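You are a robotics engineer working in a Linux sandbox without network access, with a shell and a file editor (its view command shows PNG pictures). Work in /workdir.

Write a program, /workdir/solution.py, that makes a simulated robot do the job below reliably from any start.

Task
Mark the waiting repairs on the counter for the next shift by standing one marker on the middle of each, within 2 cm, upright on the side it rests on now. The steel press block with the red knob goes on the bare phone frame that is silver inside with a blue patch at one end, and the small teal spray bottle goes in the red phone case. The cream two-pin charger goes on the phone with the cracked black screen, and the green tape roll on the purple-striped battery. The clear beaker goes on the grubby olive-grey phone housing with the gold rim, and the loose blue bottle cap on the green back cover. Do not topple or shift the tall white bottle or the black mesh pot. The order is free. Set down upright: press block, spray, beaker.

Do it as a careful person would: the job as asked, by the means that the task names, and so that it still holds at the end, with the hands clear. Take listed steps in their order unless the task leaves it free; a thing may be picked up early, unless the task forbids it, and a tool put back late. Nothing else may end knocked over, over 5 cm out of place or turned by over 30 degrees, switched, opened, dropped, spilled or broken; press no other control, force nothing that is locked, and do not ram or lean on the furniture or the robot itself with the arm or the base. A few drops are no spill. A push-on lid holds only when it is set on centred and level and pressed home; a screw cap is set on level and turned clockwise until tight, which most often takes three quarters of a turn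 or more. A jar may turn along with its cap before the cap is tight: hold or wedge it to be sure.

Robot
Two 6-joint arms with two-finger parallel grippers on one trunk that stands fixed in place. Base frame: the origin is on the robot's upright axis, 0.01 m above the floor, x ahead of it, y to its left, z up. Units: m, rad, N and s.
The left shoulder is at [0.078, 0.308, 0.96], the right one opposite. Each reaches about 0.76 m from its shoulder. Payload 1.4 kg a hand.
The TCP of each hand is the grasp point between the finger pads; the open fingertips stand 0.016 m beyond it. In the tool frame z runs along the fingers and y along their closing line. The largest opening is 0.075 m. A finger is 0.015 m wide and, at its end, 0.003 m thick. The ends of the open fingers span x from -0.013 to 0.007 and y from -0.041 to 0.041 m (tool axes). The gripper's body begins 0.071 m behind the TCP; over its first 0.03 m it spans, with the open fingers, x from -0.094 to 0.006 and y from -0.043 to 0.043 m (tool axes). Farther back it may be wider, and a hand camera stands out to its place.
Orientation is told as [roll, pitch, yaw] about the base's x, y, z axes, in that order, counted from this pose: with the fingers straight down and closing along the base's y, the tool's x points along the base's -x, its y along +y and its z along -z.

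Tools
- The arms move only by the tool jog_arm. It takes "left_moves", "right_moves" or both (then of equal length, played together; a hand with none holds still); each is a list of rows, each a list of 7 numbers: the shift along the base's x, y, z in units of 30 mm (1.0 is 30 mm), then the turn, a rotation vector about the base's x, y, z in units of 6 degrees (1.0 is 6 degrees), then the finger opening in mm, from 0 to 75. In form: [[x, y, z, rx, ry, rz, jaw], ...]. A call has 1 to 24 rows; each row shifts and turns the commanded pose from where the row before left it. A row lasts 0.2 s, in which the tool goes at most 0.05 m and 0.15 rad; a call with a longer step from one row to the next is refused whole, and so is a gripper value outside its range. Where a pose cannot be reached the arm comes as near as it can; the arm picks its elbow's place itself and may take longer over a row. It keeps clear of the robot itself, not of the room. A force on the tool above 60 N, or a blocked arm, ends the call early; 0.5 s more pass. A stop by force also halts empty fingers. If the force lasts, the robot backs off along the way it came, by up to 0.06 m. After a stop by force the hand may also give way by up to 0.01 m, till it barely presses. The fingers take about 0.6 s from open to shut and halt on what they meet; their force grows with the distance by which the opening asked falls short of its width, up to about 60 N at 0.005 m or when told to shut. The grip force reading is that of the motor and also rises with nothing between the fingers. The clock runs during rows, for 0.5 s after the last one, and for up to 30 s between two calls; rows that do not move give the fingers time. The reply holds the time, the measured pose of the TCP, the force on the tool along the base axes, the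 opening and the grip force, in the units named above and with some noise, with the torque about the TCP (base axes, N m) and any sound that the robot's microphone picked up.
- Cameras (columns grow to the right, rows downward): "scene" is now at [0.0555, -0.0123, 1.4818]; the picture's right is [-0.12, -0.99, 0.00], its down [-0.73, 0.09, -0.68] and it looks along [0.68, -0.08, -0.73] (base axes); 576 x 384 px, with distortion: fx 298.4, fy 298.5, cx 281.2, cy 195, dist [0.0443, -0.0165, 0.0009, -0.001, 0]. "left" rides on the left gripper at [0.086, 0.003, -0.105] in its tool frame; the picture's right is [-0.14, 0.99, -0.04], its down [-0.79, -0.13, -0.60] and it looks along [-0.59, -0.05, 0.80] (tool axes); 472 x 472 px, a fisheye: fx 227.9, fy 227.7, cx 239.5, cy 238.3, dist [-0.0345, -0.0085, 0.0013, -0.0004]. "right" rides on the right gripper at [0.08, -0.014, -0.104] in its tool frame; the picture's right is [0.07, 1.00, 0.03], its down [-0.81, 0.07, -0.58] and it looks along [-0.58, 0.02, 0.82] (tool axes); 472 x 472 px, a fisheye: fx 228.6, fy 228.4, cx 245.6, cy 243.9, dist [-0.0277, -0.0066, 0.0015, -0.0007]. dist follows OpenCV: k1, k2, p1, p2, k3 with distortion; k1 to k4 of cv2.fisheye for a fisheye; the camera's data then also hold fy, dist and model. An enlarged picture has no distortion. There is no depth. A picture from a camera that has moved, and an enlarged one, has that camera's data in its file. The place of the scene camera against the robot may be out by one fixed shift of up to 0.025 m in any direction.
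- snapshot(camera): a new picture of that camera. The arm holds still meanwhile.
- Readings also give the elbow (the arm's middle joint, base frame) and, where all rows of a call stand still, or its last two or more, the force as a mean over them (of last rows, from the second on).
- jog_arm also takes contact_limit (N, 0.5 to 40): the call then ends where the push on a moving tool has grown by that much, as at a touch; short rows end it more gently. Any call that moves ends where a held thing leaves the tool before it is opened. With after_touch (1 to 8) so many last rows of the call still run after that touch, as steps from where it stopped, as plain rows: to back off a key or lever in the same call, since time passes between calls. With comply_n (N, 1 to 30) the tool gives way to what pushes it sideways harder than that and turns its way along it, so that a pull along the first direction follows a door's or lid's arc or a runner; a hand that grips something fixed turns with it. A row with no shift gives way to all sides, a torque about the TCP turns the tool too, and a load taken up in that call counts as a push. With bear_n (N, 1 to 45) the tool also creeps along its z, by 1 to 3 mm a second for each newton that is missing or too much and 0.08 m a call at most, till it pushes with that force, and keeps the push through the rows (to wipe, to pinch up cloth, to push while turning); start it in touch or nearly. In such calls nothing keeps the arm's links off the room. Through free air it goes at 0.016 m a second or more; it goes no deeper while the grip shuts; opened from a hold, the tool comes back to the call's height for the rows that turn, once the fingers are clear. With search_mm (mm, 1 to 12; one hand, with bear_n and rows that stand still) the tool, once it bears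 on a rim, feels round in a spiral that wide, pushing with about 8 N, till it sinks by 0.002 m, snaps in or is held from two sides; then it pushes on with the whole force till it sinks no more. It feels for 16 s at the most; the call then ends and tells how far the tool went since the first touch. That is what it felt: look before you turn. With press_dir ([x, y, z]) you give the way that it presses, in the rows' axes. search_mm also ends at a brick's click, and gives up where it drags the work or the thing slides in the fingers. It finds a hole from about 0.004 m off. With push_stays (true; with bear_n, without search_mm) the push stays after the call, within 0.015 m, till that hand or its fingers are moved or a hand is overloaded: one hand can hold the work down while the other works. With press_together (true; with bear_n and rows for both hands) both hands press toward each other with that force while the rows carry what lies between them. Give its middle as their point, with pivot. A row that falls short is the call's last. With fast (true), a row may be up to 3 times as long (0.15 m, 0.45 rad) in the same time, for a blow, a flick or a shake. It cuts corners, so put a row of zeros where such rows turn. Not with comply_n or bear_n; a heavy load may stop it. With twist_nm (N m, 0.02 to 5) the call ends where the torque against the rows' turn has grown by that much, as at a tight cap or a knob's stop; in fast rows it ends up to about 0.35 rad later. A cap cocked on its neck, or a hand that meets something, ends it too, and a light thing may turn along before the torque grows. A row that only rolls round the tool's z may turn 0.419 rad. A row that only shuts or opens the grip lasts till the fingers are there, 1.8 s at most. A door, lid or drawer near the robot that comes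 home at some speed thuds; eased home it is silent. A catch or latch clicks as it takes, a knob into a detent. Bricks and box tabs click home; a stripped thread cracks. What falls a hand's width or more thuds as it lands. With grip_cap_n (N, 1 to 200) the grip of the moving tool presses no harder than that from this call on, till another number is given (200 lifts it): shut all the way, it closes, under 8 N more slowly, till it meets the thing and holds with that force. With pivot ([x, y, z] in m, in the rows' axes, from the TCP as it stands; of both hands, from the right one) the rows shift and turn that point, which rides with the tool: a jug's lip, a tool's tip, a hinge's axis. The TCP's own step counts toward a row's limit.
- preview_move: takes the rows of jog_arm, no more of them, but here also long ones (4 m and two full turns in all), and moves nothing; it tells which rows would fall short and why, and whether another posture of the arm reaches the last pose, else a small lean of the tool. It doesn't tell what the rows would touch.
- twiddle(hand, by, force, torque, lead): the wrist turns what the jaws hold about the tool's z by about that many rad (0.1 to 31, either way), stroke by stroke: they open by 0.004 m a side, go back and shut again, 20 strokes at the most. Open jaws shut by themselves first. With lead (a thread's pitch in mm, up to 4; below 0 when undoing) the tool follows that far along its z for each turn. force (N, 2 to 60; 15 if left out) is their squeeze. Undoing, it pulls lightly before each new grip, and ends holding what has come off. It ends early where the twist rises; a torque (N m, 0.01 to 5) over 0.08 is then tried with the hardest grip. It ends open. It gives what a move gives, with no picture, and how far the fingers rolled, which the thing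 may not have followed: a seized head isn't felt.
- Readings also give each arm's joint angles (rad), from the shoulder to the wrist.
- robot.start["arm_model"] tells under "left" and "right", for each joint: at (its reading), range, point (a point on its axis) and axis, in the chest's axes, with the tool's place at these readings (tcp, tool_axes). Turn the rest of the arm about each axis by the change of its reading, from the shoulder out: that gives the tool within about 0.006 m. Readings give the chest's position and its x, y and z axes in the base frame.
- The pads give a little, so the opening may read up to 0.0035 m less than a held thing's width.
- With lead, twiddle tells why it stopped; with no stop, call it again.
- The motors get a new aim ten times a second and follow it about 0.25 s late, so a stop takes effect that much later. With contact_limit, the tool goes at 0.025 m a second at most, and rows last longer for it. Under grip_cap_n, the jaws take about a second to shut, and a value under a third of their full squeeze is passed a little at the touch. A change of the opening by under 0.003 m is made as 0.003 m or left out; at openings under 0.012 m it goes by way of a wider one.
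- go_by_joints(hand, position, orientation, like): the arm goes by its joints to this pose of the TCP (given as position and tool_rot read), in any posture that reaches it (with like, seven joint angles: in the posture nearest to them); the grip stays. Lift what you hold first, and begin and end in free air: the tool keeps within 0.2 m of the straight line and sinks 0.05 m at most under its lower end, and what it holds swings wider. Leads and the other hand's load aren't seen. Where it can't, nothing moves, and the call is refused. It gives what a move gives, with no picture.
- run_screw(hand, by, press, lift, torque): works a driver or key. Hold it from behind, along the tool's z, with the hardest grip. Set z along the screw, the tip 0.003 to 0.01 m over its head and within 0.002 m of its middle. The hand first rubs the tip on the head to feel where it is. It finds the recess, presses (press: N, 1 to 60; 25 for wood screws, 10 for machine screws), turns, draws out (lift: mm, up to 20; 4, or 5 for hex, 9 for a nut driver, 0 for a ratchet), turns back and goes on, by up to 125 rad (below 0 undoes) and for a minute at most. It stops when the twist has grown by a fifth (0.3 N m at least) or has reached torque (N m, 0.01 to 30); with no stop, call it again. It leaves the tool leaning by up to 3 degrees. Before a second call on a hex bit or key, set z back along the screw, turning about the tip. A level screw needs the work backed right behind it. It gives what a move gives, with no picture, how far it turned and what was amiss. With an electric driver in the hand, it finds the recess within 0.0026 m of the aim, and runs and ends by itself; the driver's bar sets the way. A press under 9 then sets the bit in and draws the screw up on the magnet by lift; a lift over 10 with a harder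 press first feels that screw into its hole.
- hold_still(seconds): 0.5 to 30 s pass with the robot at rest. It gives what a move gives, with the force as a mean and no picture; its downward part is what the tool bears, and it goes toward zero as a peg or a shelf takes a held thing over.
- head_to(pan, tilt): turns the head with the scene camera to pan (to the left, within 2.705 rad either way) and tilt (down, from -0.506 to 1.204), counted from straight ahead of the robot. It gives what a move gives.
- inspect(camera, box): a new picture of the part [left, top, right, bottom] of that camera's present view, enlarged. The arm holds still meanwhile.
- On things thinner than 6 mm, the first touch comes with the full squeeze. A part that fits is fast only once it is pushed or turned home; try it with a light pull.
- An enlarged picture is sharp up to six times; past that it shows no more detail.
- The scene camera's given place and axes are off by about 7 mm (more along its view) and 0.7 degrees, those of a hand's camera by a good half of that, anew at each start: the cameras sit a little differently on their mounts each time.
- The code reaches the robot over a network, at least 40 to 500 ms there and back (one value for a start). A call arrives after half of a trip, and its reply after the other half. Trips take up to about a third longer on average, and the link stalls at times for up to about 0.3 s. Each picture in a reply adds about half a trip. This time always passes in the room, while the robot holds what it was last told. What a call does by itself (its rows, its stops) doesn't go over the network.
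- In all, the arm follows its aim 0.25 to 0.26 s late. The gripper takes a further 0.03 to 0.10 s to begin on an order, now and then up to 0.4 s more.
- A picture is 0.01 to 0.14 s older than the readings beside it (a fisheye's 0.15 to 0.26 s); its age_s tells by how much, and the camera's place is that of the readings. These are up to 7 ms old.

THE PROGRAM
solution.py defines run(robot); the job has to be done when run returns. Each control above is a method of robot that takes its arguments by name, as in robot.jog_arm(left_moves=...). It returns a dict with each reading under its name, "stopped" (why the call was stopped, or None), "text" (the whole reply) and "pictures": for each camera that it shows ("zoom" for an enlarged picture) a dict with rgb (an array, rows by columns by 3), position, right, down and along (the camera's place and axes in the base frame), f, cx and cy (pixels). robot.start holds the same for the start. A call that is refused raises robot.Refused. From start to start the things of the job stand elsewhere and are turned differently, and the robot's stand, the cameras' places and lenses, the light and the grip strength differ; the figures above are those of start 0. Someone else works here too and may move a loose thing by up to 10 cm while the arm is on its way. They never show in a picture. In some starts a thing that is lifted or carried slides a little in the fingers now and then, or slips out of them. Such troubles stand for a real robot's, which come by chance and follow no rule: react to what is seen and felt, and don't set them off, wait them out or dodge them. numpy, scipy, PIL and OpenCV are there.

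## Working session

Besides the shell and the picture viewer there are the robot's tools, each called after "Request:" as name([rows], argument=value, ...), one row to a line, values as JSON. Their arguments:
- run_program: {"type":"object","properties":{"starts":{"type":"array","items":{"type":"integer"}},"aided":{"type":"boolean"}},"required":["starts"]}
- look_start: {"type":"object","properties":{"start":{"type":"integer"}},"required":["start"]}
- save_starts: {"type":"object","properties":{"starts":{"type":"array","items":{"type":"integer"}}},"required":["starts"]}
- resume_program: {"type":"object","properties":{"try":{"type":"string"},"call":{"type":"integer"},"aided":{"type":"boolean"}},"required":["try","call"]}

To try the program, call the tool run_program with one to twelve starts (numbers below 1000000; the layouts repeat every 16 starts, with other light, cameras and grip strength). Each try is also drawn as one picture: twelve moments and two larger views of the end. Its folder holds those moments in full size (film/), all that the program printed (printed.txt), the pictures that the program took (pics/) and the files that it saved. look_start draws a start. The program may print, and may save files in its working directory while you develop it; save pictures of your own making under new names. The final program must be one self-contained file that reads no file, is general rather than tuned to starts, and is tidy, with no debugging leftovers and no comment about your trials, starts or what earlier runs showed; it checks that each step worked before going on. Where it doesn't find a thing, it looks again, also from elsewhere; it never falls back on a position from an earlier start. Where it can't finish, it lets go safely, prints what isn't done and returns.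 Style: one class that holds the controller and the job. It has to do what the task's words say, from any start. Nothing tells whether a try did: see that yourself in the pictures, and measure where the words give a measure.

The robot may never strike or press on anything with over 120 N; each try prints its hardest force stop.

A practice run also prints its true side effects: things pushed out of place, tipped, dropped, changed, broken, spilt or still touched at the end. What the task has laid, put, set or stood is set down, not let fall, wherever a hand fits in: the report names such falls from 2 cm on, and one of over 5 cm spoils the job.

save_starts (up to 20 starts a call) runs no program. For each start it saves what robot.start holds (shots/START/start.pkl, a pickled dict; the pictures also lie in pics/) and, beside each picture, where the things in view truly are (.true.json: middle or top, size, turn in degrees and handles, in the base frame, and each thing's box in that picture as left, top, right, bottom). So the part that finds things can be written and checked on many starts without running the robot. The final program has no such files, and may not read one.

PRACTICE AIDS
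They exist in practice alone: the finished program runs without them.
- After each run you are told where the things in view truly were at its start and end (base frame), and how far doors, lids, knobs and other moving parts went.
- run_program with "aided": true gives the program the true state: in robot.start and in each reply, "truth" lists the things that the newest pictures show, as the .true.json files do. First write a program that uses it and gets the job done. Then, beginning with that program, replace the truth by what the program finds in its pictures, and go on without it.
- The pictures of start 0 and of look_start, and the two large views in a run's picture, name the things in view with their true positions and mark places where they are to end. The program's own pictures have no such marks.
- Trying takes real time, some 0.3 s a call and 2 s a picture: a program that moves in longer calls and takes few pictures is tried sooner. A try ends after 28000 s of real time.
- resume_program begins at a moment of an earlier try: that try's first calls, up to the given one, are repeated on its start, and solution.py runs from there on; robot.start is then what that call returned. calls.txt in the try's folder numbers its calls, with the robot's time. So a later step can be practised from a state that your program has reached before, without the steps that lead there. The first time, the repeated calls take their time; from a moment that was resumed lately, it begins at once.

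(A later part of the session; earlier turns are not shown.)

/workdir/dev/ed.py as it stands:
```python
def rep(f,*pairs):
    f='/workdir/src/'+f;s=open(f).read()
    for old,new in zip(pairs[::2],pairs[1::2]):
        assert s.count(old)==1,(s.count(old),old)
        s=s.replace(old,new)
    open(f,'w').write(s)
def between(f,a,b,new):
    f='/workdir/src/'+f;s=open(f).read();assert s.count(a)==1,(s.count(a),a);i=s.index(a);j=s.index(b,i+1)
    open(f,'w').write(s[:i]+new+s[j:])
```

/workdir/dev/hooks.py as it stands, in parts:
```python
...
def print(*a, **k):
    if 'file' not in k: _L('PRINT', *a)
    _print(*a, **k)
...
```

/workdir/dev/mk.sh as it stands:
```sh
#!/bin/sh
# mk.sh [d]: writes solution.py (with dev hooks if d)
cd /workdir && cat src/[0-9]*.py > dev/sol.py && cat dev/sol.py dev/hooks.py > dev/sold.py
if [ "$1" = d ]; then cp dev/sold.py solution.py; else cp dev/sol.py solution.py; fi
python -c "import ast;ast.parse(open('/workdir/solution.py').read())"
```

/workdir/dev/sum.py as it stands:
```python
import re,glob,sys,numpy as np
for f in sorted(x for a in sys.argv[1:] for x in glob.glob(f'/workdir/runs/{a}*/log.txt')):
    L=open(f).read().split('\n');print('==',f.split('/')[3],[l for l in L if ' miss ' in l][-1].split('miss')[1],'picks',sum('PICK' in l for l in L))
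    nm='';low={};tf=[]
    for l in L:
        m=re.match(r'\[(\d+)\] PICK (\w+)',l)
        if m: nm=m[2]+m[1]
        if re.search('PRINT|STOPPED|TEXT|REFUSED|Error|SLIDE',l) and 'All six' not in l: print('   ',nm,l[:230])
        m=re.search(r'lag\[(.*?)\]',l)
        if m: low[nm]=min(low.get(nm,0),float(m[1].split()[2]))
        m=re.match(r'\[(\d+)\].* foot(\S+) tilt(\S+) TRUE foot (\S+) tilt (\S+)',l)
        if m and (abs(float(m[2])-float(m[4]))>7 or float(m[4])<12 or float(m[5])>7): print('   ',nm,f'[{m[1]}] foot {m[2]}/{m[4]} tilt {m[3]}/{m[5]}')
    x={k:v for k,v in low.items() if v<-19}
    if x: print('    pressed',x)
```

```bash
cd /workdir; grep -n 'PICK\|miss' runs/012_start4/log.txt | cut -c1-150; awk '/DELIVER housing/,/WITHDRAW/' runs/012_start4/log.txt | grep -v 'inhand\|carry' | cut -c1-190; head -24 runs/012_start4/log.txt | tail -16 | cut -c1-200;  awk '/DELIVER frame/,/WITHDRAW/' runs/012_start9/log.txt | grep -v 'inhand\|carry' | cut -c1-190
```

```text
15:[19] SURVEY cpu21 mem242 level 0.8028 missing set() spr93/100 cap100/100 tap100/81 bot92/97 pot84/93 cas92/93 cov95/91 bat95/100 fra83/98 hou92/96 
16:[19]    miss bea176 tap123 cap101 spr229 cha219 blo131 TRUE bea174 tap123 cap101 spr227 cha223 blo134
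18:[19] PICK beaker
80:[60] SURVEY cpu38 mem319 level 0.8028 missing set() spr93/100 cap100/100 tap100/78 bot92/97 pot85/92 cas92/94 cov95/90 bat95/100 fra83/99 hou81/83 
81:[60]    miss bea4 tap123 cap101 spr229 cha219 blo136 TRUE bea4 tap123 cap101 spr227 cha223 blo134
84:[60] PICK cap
137:[99] SURVEY cpu53 mem319 level 0.8028 missing set() spr93/100 tap100/78 bot92/97 pot84/93 cas92/94 cov95/90 bat95/100 fra83/98 hou81/83 box88/100 
138:[99]    miss bea4 tap123 cap3 spr229 cha219 blo136 TRUE bea4 tap123 cap3 spr227 cha223 blo134
140:[99] PICK tape
198:[143] SURVEY cpu64 mem324 level 0.8028 missing set() spr93/100 bot92/97 pot84/93 cas92/95 cov95/90 bat66/100 fra83/98 hou81/83 box88/100 pho100/99
199:[143]    miss bea4 tap17 cap3 spr229 cha219 blo136 TRUE bea4 tap17 cap3 spr227 cha223 blo134
201:[143] PICK tape
263:[189] SURVEY cpu74 mem324 level 0.8028 missing set() spr93/100 bot92/97 pot84/93 cas92/94 cov95/90 bat90/100 fra83/98 hou80/83 box88/100 pho100/99
264:[189]    miss bea4 tap4 cap3 spr229 cha219 blo136 TRUE bea4 tap4 cap3 spr227 cha223 blo134
266:[189] PICK spray
345:[238] SURVEY cpu95 mem324 level 0.8028 missing set() bot92/97 pot84/92 cas91/94 cov95/90 bat90/100 fra82/99 hou81/83 box88/100 pho99/99 cha98/84 b
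346:[238]    miss bea4 tap5 cap3 spr3 cha219 blo136 TRUE bea4 tap4 cap3 spr4 cha223 blo134
348:[238] PICK charger
414:[284] SURVEY cpu113 mem324 level 0.8028 missing set() bot92/97 pot85/93 cas91/94 cov95/90 bat90/100 fra83/98 hou81/83 box88/100 pho98/99 blo95/100
415:[284]    miss bea4 tap4 cap3 spr3 cha4 blo136 TRUE bea4 tap4 cap3 spr4 cha0 blo134
417:[284] PICK block
481:[328] SURVEY cpu127 mem324 level 0.8028 missing set() bot92/97 pot85/94 cas91/94 cov95/90 bat90/100 fra81/96 hou81/83 box88/100 pho98/99 bea92/88 
482:[328]    miss bea4 tap4 cap3 spr3 cha4 blo2 TRUE bea4 tap4 cap3 spr4 cha0 blo4
[32] DELIVER housing
[33]      l at[481.2 248.2  94.3] lag[ 4.4 -0.8 10.7] w5.9 g21.1 F[ 0.6  0.1 -3.5] el1.63 foot14.7 tilt1.8
[33]   settle 0.005
[34]      l at[485.6 247.4 110.1] lag[ 4.  -0.8 12.2] w5.9 g21.3 F[ 1.7  0.4 -3.4] el1.61 foot31.1 tilt0.1
[35]   load l at[485.6 247.4 110.1] lag[ 4.  -0.8 12.2] w5.9 g21.3 F[ 1.7  0.4 -3.4] el1.61 foot31.1 tilt0.1 TRUE foot 29 tilt 3
[35]   reg housing d [-0.6  0.  -0.5] [-0.   0.2 -0.1] sd [2.8 3.3 3.5] bat100 bot67 box93 cas100 hou93 pho96 pot83 spr95
[36]      l at[458.1 312.3 101.7] lag[ 2.7 -0.9  7.4] w5.9 g21.4 F[ 3.5 -1.  -1.8] el1.80 foot22.1 tilt1.3
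[37]   load l at[458.1 312.3 101.7] lag[ 2.7 -0.9  7.4] w5.9 g21.4 F[ 3.5 -1.  -1.8] el1.80 foot22.1 tilt1.3 TRUE foot 22 tilt 3
[37]   reg housing d [ 1.1 -1.3  0.8] [-0.2 -0.2 -0.3] sd [5.  5.3 5.7] bat100 bot65 cas90 hou95 pho100 pot87 spr100
[38]      l at[471.3 375.7 107.9] lag[6.3 0.7 1.4] w5.5 g19.1 F[-4.6 -1.  -2.6] el1.73 foot28.4 tilt1.0
[39]   SLIDE 7.5
[39]   load l at[471.3 375.7 107.9] lag[6.3 0.7 1.4] w5.5 g19.1 F[-4.6 -1.  -2.6] el1.73 foot20.9 tilt1.0 TRUE foot 21 tilt 2
[39]   reg housing d [ 1.9  1.2 -1. ] [-0.4 -0.3 -0.1] sd [4.3 4.8 5.2] bat100 blo70 bot55 cas100 fra89 hou85 pho100 pot100
[40]      l at[484.9 426.4 115.7] lag[ 4.9 -0.8  1.3] w5.5 g18.7 F[-5.2 -1.7 -1.8] el1.60 foot29.0 tilt0.7
[41]   load l at[484.9 426.4 115.7] lag[ 4.9 -0.8  1.3] w5.5 g18.7 F[-5.2 -1.7 -1.8] el1.60 foot29.0 tilt0.7 TRUE foot 30 tilt 2
[41]   reg housing d [0.4 0.8 0.6] [-0.2 -0.1 -0. ] sd [3.9 4.5 5. ] bat100 blo92 bot49 cas100 fra100 hou84 pho100
[42]      l at[487.2 427.2 105.9] lag[ 2.7 -1.6 -2.9] w5.5 g19.5 F[ 0.5 -0.2  1.3] el1.63 foot19.3 tilt0.9
[42]   settle 0.003
[43]      l at[485.6 425.7  96.2] lag[ 5.1 -2.2  1.5] w5.5 g18.4 F[-3.3 -0.8 -1.5] el1.63 foot9.6 tilt0.7
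[43]   set_down 0.892212905223327
[44]      l at[487.2 426.2  96.6] lag[ 3.5 -2.7 -1.9] w5.5 g18.9 F[-1.6 -0.8 -0.4] el1.63 foot10.0 tilt0.3
[45]      l at[488.8 425.7  94.9] lag[ 2.  -2.2 -3.2] w5.5 g18.7 F[-1.2  0.7  0.6] el1.63 foot8.3 tilt0.3
[46]      l at[488.7 425.6  91.1] lag[ 2.1 -2.1 -2.5] w5.5 g18.8 F[0.5 0.6 0.9] el1.63 foot4.5 tilt0.4
[47]      l at[489.3 424.8  89.4] lag[ 1.5 -1.3 -3.7] w5.5 g18.9 F[-0.5  0.   0.7] el1.64 foot2.8 tilt0.2
[48]      l at[490.4 425.1  87.6] lag[ 0.4 -1.6 -4.9] w5.5 g18.7 F[0.  0.2 1.1] el1.65 foot1.0 tilt0.2
[49]      l at[491.4 425.4  87.4] lag[-0.5 -1.8 -7.7] w5.5 g19.0 F[2.7 1.9 4.5] el1.65 foot0.9 tilt0.5
[50]      l at[490.8 426.3  88.1] lag[ 0.6 -0.9 -0.7] w5.5 g19.0 F[0.1 0.8 0.1] el1.65 foot1.6 tilt0.5
[50]   let_go
[51]      l at[490.8 426.3  88.1] lag[ 0.6 -0.9 -0.7] w32.3 g0.1 F[0.6 0.7 0.3] el1.65
[51] WITHDRAW beaker
[15]   look_out -0.3
[17]      l at[374.3 202.3 262.3] lag[1.  0.2 4.9] w75.0 g0.1 F[1.2 0.4 0.3] el1.46
[18]   reg None d [ 6.6 10.1  2.8] [0.5 0.2 0.1] sd [16.3 15.5 17.9] bat100 bea39 bot59 box62 cap100 cas93 cha93 cov91 fra100 hou92 pho100 pot87 spr100
[18]   refine block [4.2 0.8 0. ] sup0.95 sc0.88
[18]   refine block [2.4 0.  0. ] sup0.45 sc0.35
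[18]   refine block [-12.5   3.4   0. ] sup0.37 sc0.27
[19] SURVEY cpu21 mem242 level 0.8028 missing set() spr93/100 cap100/100 tap100/81 bot92/97 pot84/93 cas92/93 cov95/91 bat95/100 fra83/98 hou92/96 box88/100 pho100/100 cha98/82 bea83/82 blo88/95
[19]    miss bea176 tap123 cap101 spr229 cha219 blo131 TRUE bea174 tap123 cap101 spr227 cha223 blo134
[19]  plan beaker left tilt24 h24>14 at[486.9 246.6  79.3] open0.032 cost 0.1,0.0,1.0 err[ 0.4  0.2 -0.1  0.2  0.3  0.4][5.9 7.1 3.8]
[19] PICK beaker
[19]   look_out -0.17838099288243608
[21]      l at[390.7 251.1 264.6] lag[0.3 0.6 5.4] w75.0 g0.0 F[ 1.1  0.6 -2.8] el1.46
[22]   reg None d [0.3 1.4 1.7] [ 0.2  0.2 -0. ] sd [16.4 15.4 17.9] bat100 bea46 blo98 bot60 box71 cap100 cas97 cha91 cov91 fra100 hou89 pho100 pot80 spr100 tap70
[22]  plan beaker left tilt24 h24>14 at[486.9 246.6  79.3] open0.032 cost 0.1,0.0,1.0 err[ 0.2  0.2 -0.1  0.3  0.2  0.3][6.8 7.8 5.7]
[23]      l at[483.6 248.  200.2] lag[ 3.3 -1.4 -0.9] w75.0 g0.1 F[-4.   0.8 -2.5] el1.28
[24]   reg beaker d [ 1.6 -0.2 -1.1] [0.1 0.1 0. ] sd [ 6.7  9.1 10. ] bat100 bea68 blo56 bot65 box79 cas97 fra100 hou95 pho100 pot98 spr100
[249] DELIVER frame
[250]      l at[527.8 109.5  44.8] lag[ 8.4 -3.  18. ] w30.2 g42.1 F[-0.7  0.5 -2.9] el1.48 foot7.8 tilt3.0
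[250]   settle 0.005
[251]      l at[536.6 106.4  74.9] lag[ 6.9 -2.5 17.2] w30.2 g41.8 F[-0.5 -0.2 -3.4] el1.45 foot38.1 tilt0.2
[252]      l at[538.8 105.6  74.7] lag[ 4.6 -1.6  9. ] w30.2 g41.8 F[ 4.4 -0.9 -0.7] el1.46 foot37.9 tilt0.8
[253]      l at[537.  106.2  70.2] lag[ 3.9 -1.4  5.1] w30.2 g42.0 F[ 0.7  0.1 -1.2] el1.47 foot33.4 tilt0.6
[254]      l at[535.8 107.8  67.2] lag[ 4.3 -2.6  2.9] w30.2 g42.2 F[ 2.7 -0.2  0. ] el1.48 foot30.4 tilt0.4
[255]   load l at[535.8 107.8  67.2] lag[ 4.3 -2.6  2.9] w30.2 g42.2 F[ 2.7 -0.2  0. ] el1.48 foot30.4 tilt0.4 TRUE foot 30 tilt 1
[255]   reg frame d [ 0.1  0.2 -0.4] [-0.1 -0.   0. ] sd [2.6 3.3 3.7] bat94 bot100 box93 cas82 cha95 cov100 fra100 hou100 pho100 pot42 spr79 tap67
[256]      l at[597.  121.7  66.7] lag[ 5.7 -0.9  4.2] w30.2 g42.2 F[-7.3  1.5 -1.2] el1.07 foot29.8 tilt0.1
[257]   load l at[597.  121.7  66.7] lag[ 5.7 -0.9  4.2] w30.2 g42.2 F[-7.3  1.5 -1.2] el1.07 foot29.8 tilt0.1 TRUE foot 30 tilt 0
[257]   reg frame d [-0.4 -1.7  0.9] [ 0.  -0.2 -0.1] sd [5.8 8.6 9.7] bat53 bot73 box69 cas89 cha95 fra98 pho83 pot28 spr73 tap72
[258]      l at[632.9 127.7  68.9] lag[5.1 0.8 2.3] w30.2 g42.0 F[-9.2  2.2 -2.2] el0.65 foot32.1 tilt0.1
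[259]   load l at[632.9 127.7  68.9] lag[5.1 0.8 2.3] w30.2 g42.0 F[-9.2  2.2 -2.2] el0.65 foot32.1 tilt0.1 TRUE foot 31 tilt 0
[259]   reg frame d [-0.8 -0.9  0.9] [ 0.2 -0.   0.3] sd [ 5.6  9.1 10.2] bat100 bot67 box93 cas74 fra97 pho97 pot52 spr65 tap62
[260]      l at[630.8 128.   53.4] lag[7.4 0.5 6.8] w30.2 g41.8 F[ 3.2 -1.7 -0.9] el0.71 foot16.5 tilt0.7
[260]   settle 0.003
[261]      l at[635.2 129.1  54.8] lag[7.2 0.8 4.4] w30.2 g41.7 F[-6.9  2.  -1.4] el0.71 foot18.0 tilt0.3
[261]   set_down 0.8485004405720827
[262]      l at[635.4 129.   54.9] lag[7.  0.9 1.3] w30.2 g41.9 F[-4.9  0.6 -0.4] el0.71 foot18.1 tilt0.4
[263]      l at[635.8 128.9  50.7] lag[6.6 1.  2.5] w30.2 g42.0 F[-7.4  1.6 -0.9] el0.71 foot13.9 tilt0.2
[264]      l at[639.2 129.3  50.4] lag[ 3.3  0.5 -0.1] w30.2 g42.1 F[ 6.4 -2.6  0.4] el0.71 foot13.6 tilt1.0
[265]      l at[642.9 127.1  49.3] lag[-0.4  2.7 -2.1] w30.2 g43.0 F[ 7.2 -2.1  1.4] el0.73 foot12.6 tilt2.1
[266]      l at[644.9 127.1  48. ] lag[-2.4  2.6 -3.8] w30.2 g41.8 F[ 6.1 -1.5  2.8] el0.73 foot11.4 tilt2.6
[267]      l at[646.5 126.4  48.7] lag[-4.   3.4 -7.4] w30.2 g41.9 F[ 7.4 -2.8  2.8] el0.74 foot12.1 tilt3.1
[268]      l at[646.8 126.   48.7] lag[ -4.3   3.7 -10.5] w30.2 g42.1 F[ 7.4 -1.2  3.7] el0.76 foot12.2 tilt3.5
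[269]      l at[646.2 124.5  49.1] lag[ 0.6  1.5 -0.4] w30.2 g41.4 F[ 2.5 -0.6  1.4] el0.75 foot12.6 tilt3.4
[269]   let_go
[270]      l at[646.2 124.5  49.1] lag[ 0.6  1.5 -0.4] w56.5 g0.1 F[ 1.9 -1.7  0.5] el0.75
[270] WITHDRAW block
```

```bash
cd /workdir; sed -n '82,83p;139,197p' runs/012_start4/log.txt | grep -v 'inhand\|carry' | cut -c1-170; grep 'plan tape' runs/012_start4/log.txt | tail -3 | cut -c1-150
```

```text
[60]  plan tape right tilt56 h-12>12 at[ 751.7 -206.6   21.5] open0.075 cost 7.8,23.1,32.5 err[0. 0. 0. 0. 0. 0.][0. 0. 0.]
[60]  plan cap right tilt22 h6>30 at[ 586.9 -150.3   20.4] open0.06 cost 0.5,0.1,1.6 err[0. 0. 0. 0. 0. 0.][0. 0. 0.]
[99]  plan tape right tilt54 h-12>18 at[ 751.8 -206.7   21.8] open0.075 cost 4.1,2.8,7.9 err[ 0.4 -0.3 -0.6 -0.4  0.1  0.3][ 8.3  6.  -4. ]
[99] PICK tape
[99]   look_out 0.13070376819757978
[101]      r at[ 397.3 -247.4  263.3] lag[ 0.5 -0.5  4.8] w75.0 g0.0 F[ 0.1  0.6 -1. ] el1.46
[102]   reg None d [1.7 0.6 1.5] [ 0.4 -1.1  0.2] sd [16.3 15.4 18. ] bat100 bea5 blo64 bot58 box99 cap100 cas87 cha90 cov92 fra100 hou100 pho100 pot57 spr98 tap82
[102]  plan tape right tilt56 h-18>18 at[ 751.9 -205.9   21.5] open0.075 cost 6.4,2.4,9.5 err[ 0.2 -0.4 -0.5 -0.8  0.4  0.1][ 7.6  5.4 -5.8]
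[103]      r at[ 698.6 -195.8  205.1] lag[ 3.3  1.1 -7.8] w75.0 g0.0 F[-3.3 -1.6  0. ] el0.41
[104]   reg tape d [-0.3  2.   1.3] [-0.6  0.9 -0.4] sd [ 7.  16.9 18.9] bat100 bot49 cov100 tap88
[104]  plan tape right tilt54 h-12>18 at[ 751.8 -206.7   21.8] open0.075 cost 3.6,1.5,6.0 err[ 0.5 -1.2  0.3  0.3 -0.3  0.3][13.   7.6 -5.5]
[105]      r at[ 749.5 -203.5   67.5] lag[ 0.8 -2.9 -5.7] w75.0 g0.0 F[-6.7 -0.9  1.3] el0.50
[106]   reg tape d [-1.3 -0.2 -2.5] [0.3 0.1 0.2] sd [ 4.6  9.5 10.8] bat100 bot29 cov98 tap82
[107]      r at[ 750.4 -205.2   58.6] lag[ 1.3 -1.5 -6.9] w75.0 g0.1 F[-6.5 -0.3  0.7] el0.49
[107]   settle 0.003
[108]      r at[ 752.2 -205.6   56.1] lag[ 0.8 -2.5 -9.1] w75.0 g0.1 F[-4.3 -0.5  0.7] el0.47
[109]      r at[ 752.3 -207.1   49.1] lag[ 0.3 -2.1 -5.1] w75.0 g0.1 F[-1.3  0.4  1.1] el0.51
[110]      r at[ 751.9 -205.7   31.6] lag[-0.2 -1.  -9.8] w75.0 g0.1 F[1.4 0.2 0.7] el0.59
[111]   reg tape d [-3.2 -1.4  1. ] [-0.9 -1.6 -0.8] sd [2.6 5.3 6. ] bat84 bot2 cov89 tap58
[111]   settle
[112]      r at[ 750.5 -207.3   25.1] lag[ 0.4 -0.5 -9.9] w75.0 g0.2 F[-3.4 -0.6  1.3] el0.47
[113]      r at[ 752.2 -206.5   20.9] lag[-0.3 -0.7 -8.1] w75.0 g0.1 F[-5.7 -0.7  1.1] el0.41
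[114]      r at[ 751.9 -206.8   15.6] lag[-0.2 -0.5 -2.8] w60.3 g15.4 F[-0.8 -1.  -0.4] el0.44
[114] DELIVER battery
[115]      r at[ 746.9 -206.4   27.4] lag[ 4.8 -0.5 14.1] w60.3 g15.5 F[ 4.8  1.  -1.2] el0.39 foot11.6 tilt1.5
[115]   settle 0.005
[116]      r at[ 749.4 -207.4   47.9] lag[ 5.3 -0.4 16.4] w60.3 g16.6 F[ 9.3  1.1 -2.1] el0.37 foot32.2 tilt0.3
[117]      r at[ 756.3 -206.8   61.7] lag[ 0.5 -0.5 -1.6] w60.3 g16.3 F[-3.3  0.2  1.1] el0.31 foot46.2 tilt1.9
[118]      r at[ 750.7 -207.3   45.7] lag[1.4 0.  0.2] w60.3 g16.0 F[-3.8  0.1  0.3] el0.31 foot30.1 tilt0.3
[119]   load r at[ 750.7 -207.3   45.7] lag[1.4 0.  0.2] w60.3 g16.0 F[-3.8  0.1  0.3] el0.31 foot31.0 tilt1.1 TRUE foot 30 tilt 0
[119]   reg battery d [ 2.9  0.3 -0.8] [0.7 0.8 0.2] sd [3.8 8.3 9.3] bat96 bot9 cov100
[120]      r at[ 740.8 -143.1   31.6] lag[ 5.5  2.8 14.9] w60.3 g16.2 F[ 7.5  1.9 -0.8] el0.52 foot16.8 tilt0.5
[121]   load r at[ 740.8 -143.1   31.6] lag[ 5.5  2.8 14.9] w60.3 g16.2 F[ 7.5  1.9 -0.8] el0.52 foot16.9 tilt0.5 TRUE foot 15 tilt 1
[121]   reg battery d [-0.4 -2.2 -1. ] [-0.5  0.3 -0.9] sd [4.2 8.  9.1] bat96 bot38 box70 cas88 cov97
[122]      r at[739.  -93.6  50.4] lag[-1.   3.2 -4. ] w60.3 g15.8 F[-2.5 -0.2  0. ] el0.34 foot35.8 tilt0.9
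[123]   load r at[739.  -93.6  50.4] lag[-1.   3.2 -4. ] w60.3 g15.8 F[-2.5 -0.2  0. ] el0.34 foot36.0 tilt1.3 TRUE foot 34 tilt 0
[123]   reg battery d [ 0.6  0.7 -1.3] [-0.1 -0.2  0.8] sd [3.7 7.  8.2] bat100 bot0 box100 cas90 fra9 pot76
[124]      r at[736.4 -94.   40.6] lag[0.7 3.3 0.6] w60.3 g16.2 F[ 2.5  0.7 -0.3] el0.36 foot26.1 tilt0.3
[124]   settle 0.003
[125]      r at[731.2 -91.5  25.5] lag[ 4.   3.8 12. ] w60.3 g15.8 F[-0.2 -0.8 -1.2] el0.41 foot10.8 tilt1.0
[126]      r at[736.1 -90.3  50.5] lag[1.1 2.8 2.7] w60.3 g15.9 F[-2.1 -1.1 -0.2] el0.34 foot36.0 tilt0.8
[127]      r at[734.  -90.9  35.4] lag[1.8 2.8 7.2] w60.3 g16.0 F[ 1.1 -0.2 -0.5] el0.36 foot20.8 tilt0.3
[127]   set_down 0.8293322337461404
[128]      r at[732.8 -91.3  29.5] lag[ 3.2  3.3 10.1] w60.3 g16.1 F[ 4.3  1.4 -1.5] el0.38 foot14.8 tilt0.7
[129]      r at[732.8 -91.3  28.5] lag[3.6 3.4 8.1] w60.3 g16.1 F[ 3.8  1.4 -1.1] el0.38 foot13.8 tilt0.7
[130]      r at[735.1 -90.6  32.4] lag[1.8 2.9 1.2] w60.3 g16.5 F[ 0.3 -0.6  0.8] el0.37 foot17.8 tilt0.0
[131]      r at[735.3 -90.5  29.8] lag[1.9 2.9 0.8] w60.3 g16.0 F[-4.5 -1.6  0.7] el0.37 foot15.3 tilt0.0
[132]      r at[735.7 -90.4  29.7] lag[ 1.8  2.8 -2. ] w60.3 g15.6 F[-0.9 -0.7  0.2] el0.37 foot15.1 tilt0.1
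[133]      r at[730.9 -91.8  17.3] lag[ 4.2  1.2 12.3] w60.3 g15.7 F[-6.3 -1.8 -0.2] el0.43 foot2.6 tilt1.1
[133]   let_go
[134]      r at[732.1 -91.5  22.9] lag[3.2 0.9 6.7] w75.0 g0.1 F[-1.9 -0.7 -1.8] el0.41
[134] WITHDRAW tape
[135]      r at[ 690.3 -105.6  178. ] lag[ 0.1  0.5 13.3] w75.0 g0.0 F[-0.2  0.9 -1.5] el0.43
[136]      r at[ 327.5 -215.7  201.2] lag[-4.3 -3.3 -0.7] w75.0 g0.1 F[7.2 3.1 3. ] el1.53
[143]  plan tape right tilt54 h24>18 at[728.2 -92.5  26.8] open0.075 cost 1.7,1.9,4.2 err[ 0.3 -1.3  3.9 -3.3 -0.7  0.1][11.3  8.   4.3]
[146]  plan tape right tilt56 h24>18 at[728.  -92.5  26.5] open0.075 cost 3.0,2.4,6.0 err[ 0.2 -1.2  1.8 -2.3  0.1  0. ][7.6 6.4 0.4]
[148]  plan tape right tilt56 h24>18 at[728.  -92.5  26.5] open0.075 cost 3.0,2.5,6.1 err[ 0.4 -0.9  1.9 -2.4 -0.1  0.2][6.9 6.1 0.4]
```

```bash
cd /workdir; cat > solution.py <<'E'
def run(robot):
    def show(tag, r):
        print(tag, r["t"], r["right_position"], r["right_joint angles"][1], r["right_joint angles"][3], r["right_joint angles"][4])
    show("s", robot.start)
    for i in range(10):
        show("hold", robot.hold_still(seconds=0.5))
    for n in (1, 1, 2, 3, 4, 5, 8, 12):
        show(f"jog{n}", robot.jog_arm(right_moves=[[0] * 7] * n))
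    for i in range(4):
        show("hold", robot.hold_still(seconds=0.5))
E
sed -n '126,129p' runs/012_start4/calls.txt | cut -c1-100
```

```text
126 195.9 s jog_arm
127 197.3 s jog_arm
128 198.3 s jog_arm
129 199.3 s jog_arm
```

Request:
resume_program(try="012_start4", call=126)

```text
start 4: the program ran to its end; ended at 223 s after 22 calls; force stops 0; side effects: black tape is still touched; picture: runs/013_start4/film.png
truly, at the start (base frame, m): display press block middle [0.573, 0.249, 0.825], turned -67.0 degrees; blue phone frame middle [0.707, 0.247, 0.803], turned 3.0 degrees; water bottle cap middle [0.578, -0.16, 0.808], turned -49.0 degrees; phone back cover middle [0.595, -0.26, 0.803], turned -91.0 degrees; insulating tape middle [0.744, -0.22, 0.809], turned 28.0 degrees; purple-striped phone battery middle [0.738, -0.097, 0.802], turned 6.0 degrees; phone charger middle [0.516, -0.165, 0.812], turned -79.0 degrees; cracked phone middle [0.562, 0.053, 0.804], turned -76.0 degrees; screen cleaner spray middle [0.492, 0.114, 0.861], turned -9.0 degrees; phone case middle [0.708, 0.044, 0.805], turned 5.0 degrees; lab beaker middle [0.493, 0.208, 0.847], turned 86.0 degrees; old phone housing middle [0.489, 0.382, 0.803], turned 43.0 degrees; distilled water bottle middle [0.942, 0.006, 0.887], turned -138.0 degrees; pen pot middle [0.753, 0.481, 0.85], turned -67.0 degrees; square brass spacer middle [0.131, 0.68, 0.802], turned -5.0 degrees; spray button middle [0.492, 0.114, 0.935], slid to -0.0 (shut 0.0, open 0.005)
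truly, at the end (base frame, m): display press block middle [0.573, 0.249, 0.825], turned -67.0 degrees; blue phone frame middle [0.707, 0.247, 0.803], turned 3.0 degrees; water bottle cap middle [0.598, -0.26, 0.814], turned -55.0 degrees; phone back cover middle [0.595, -0.26, 0.803], turned -91.0 degrees; insulating tape middle [0.726, -0.1, 0.844], turned 59.0 degrees; purple-striped phone battery middle [0.738, -0.097, 0.802], turned 6.0 degrees; phone charger middle [0.516, -0.165, 0.812], turned -79.0 degrees; cracked phone middle [0.562, 0.053, 0.804], turned -76.0 degrees; screen cleaner spray middle [0.492, 0.114, 0.861], turned -9.0 degrees; phone case middle [0.708, 0.044, 0.805], turned 5.0 degrees; lab beaker middle [0.49, 0.378, 0.85], turned 77.0 degrees; old phone housing middle [0.489, 0.382, 0.803], turned 43.0 degrees; distilled water bottle middle [0.942, 0.006, 0.887], turned -138.0 degrees; pen pot middle [0.753, 0.481, 0.85], turned -67.0 degrees; green logic board middle [0.8, -0.013, 0.801], turned -85.0 degrees; flat display box middle [0.588, -0.066, 0.805], turned -87.0 degrees
truly, parts that move: spray button slides from 0 (shut) to 5 (open) mm: -0 at the start, -0 to -0 on the way, -0 at the end; top drawer slides from 0 (shut) to 320 (open) mm: 0 at the start, 0 to 0 on the way, 0 at the end
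s 195.9 [0.7228, -0.1002, 0.8512] 1.377 0.34 0.515
hold 197.0 [0.7228, -0.1002, 0.8512] 1.377 0.34 0.515
hold 198.1 [0.7228, -0.1002, 0.8512] 1.377 0.34 0.515
hold 199.1 [0.7228, -0.1002, 0.8512] 1.377 0.34 0.515
hold 200.2 [0.7228, -0.1002, 0.8512] 1.377 0.34 0.515
hold 201.3 [0.7228, -0.1002, 0.8512] 1.377 0.34 0.515
hold 202.4 [0.7228, -0.1002, 0.8512] 1.377 0.34 0.515
hold 203.5 [0.7228, -0.1002, 0.8512] 1.377 0.34 0.515
hold 204.6 [0.7228, -0.1002, 0.8512] 1.377 0.34 0.515
hold 205.7 [0.7228, -0.1002, 0.8512] 1.377 0.34 0.515
hold 206.8 [0.7228, -0.1002, 0.8512] 1.377 0.34 0.515
jog1 207.6 [0.7228, -0.1002, 0.8512] 1.377 0.34 0.515
jog1 208.4 [0.7228, -0.1002, 0.8512] 1.377 0.34 0.515
jog2 209.4 [0.7228, -0.1002, 0.8512] 1.377 0.34 0.515
jog3 210.6 [0.7228, -0.1002, 0.8512] 1.377 0.34 0.515
jog4 212.0 [0.7228, -0.1002, 0.8512] 1.377 0.34 0.515
jog5 213.6 [0.7228, -0.1002, 0.8512] 1.377 0.34 0.515
jog8 215.8 [0.7228, -0.1002, 0.8512] 1.377 0.34 0.515
jog12 218.8 [0.7228, -0.1002, 0.8512] 1.377 0.34 0.515
hold 219.8 [0.7228, -0.1002, 0.8512] 1.377 0.34 0.515
hold 220.9 [0.7228, -0.1002, 0.8512] 1.377 0.34 0.515
hold 222.0 [0.7228, -0.1002, 0.8512] 1.377 0.34 0.515
hold 223.1 [0.7228, -0.1002, 0.8512] 1.377 0.34 0.515
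```

```bash
cd /workdir; sh dev/mk.sh d
```

```text
(no output)
```

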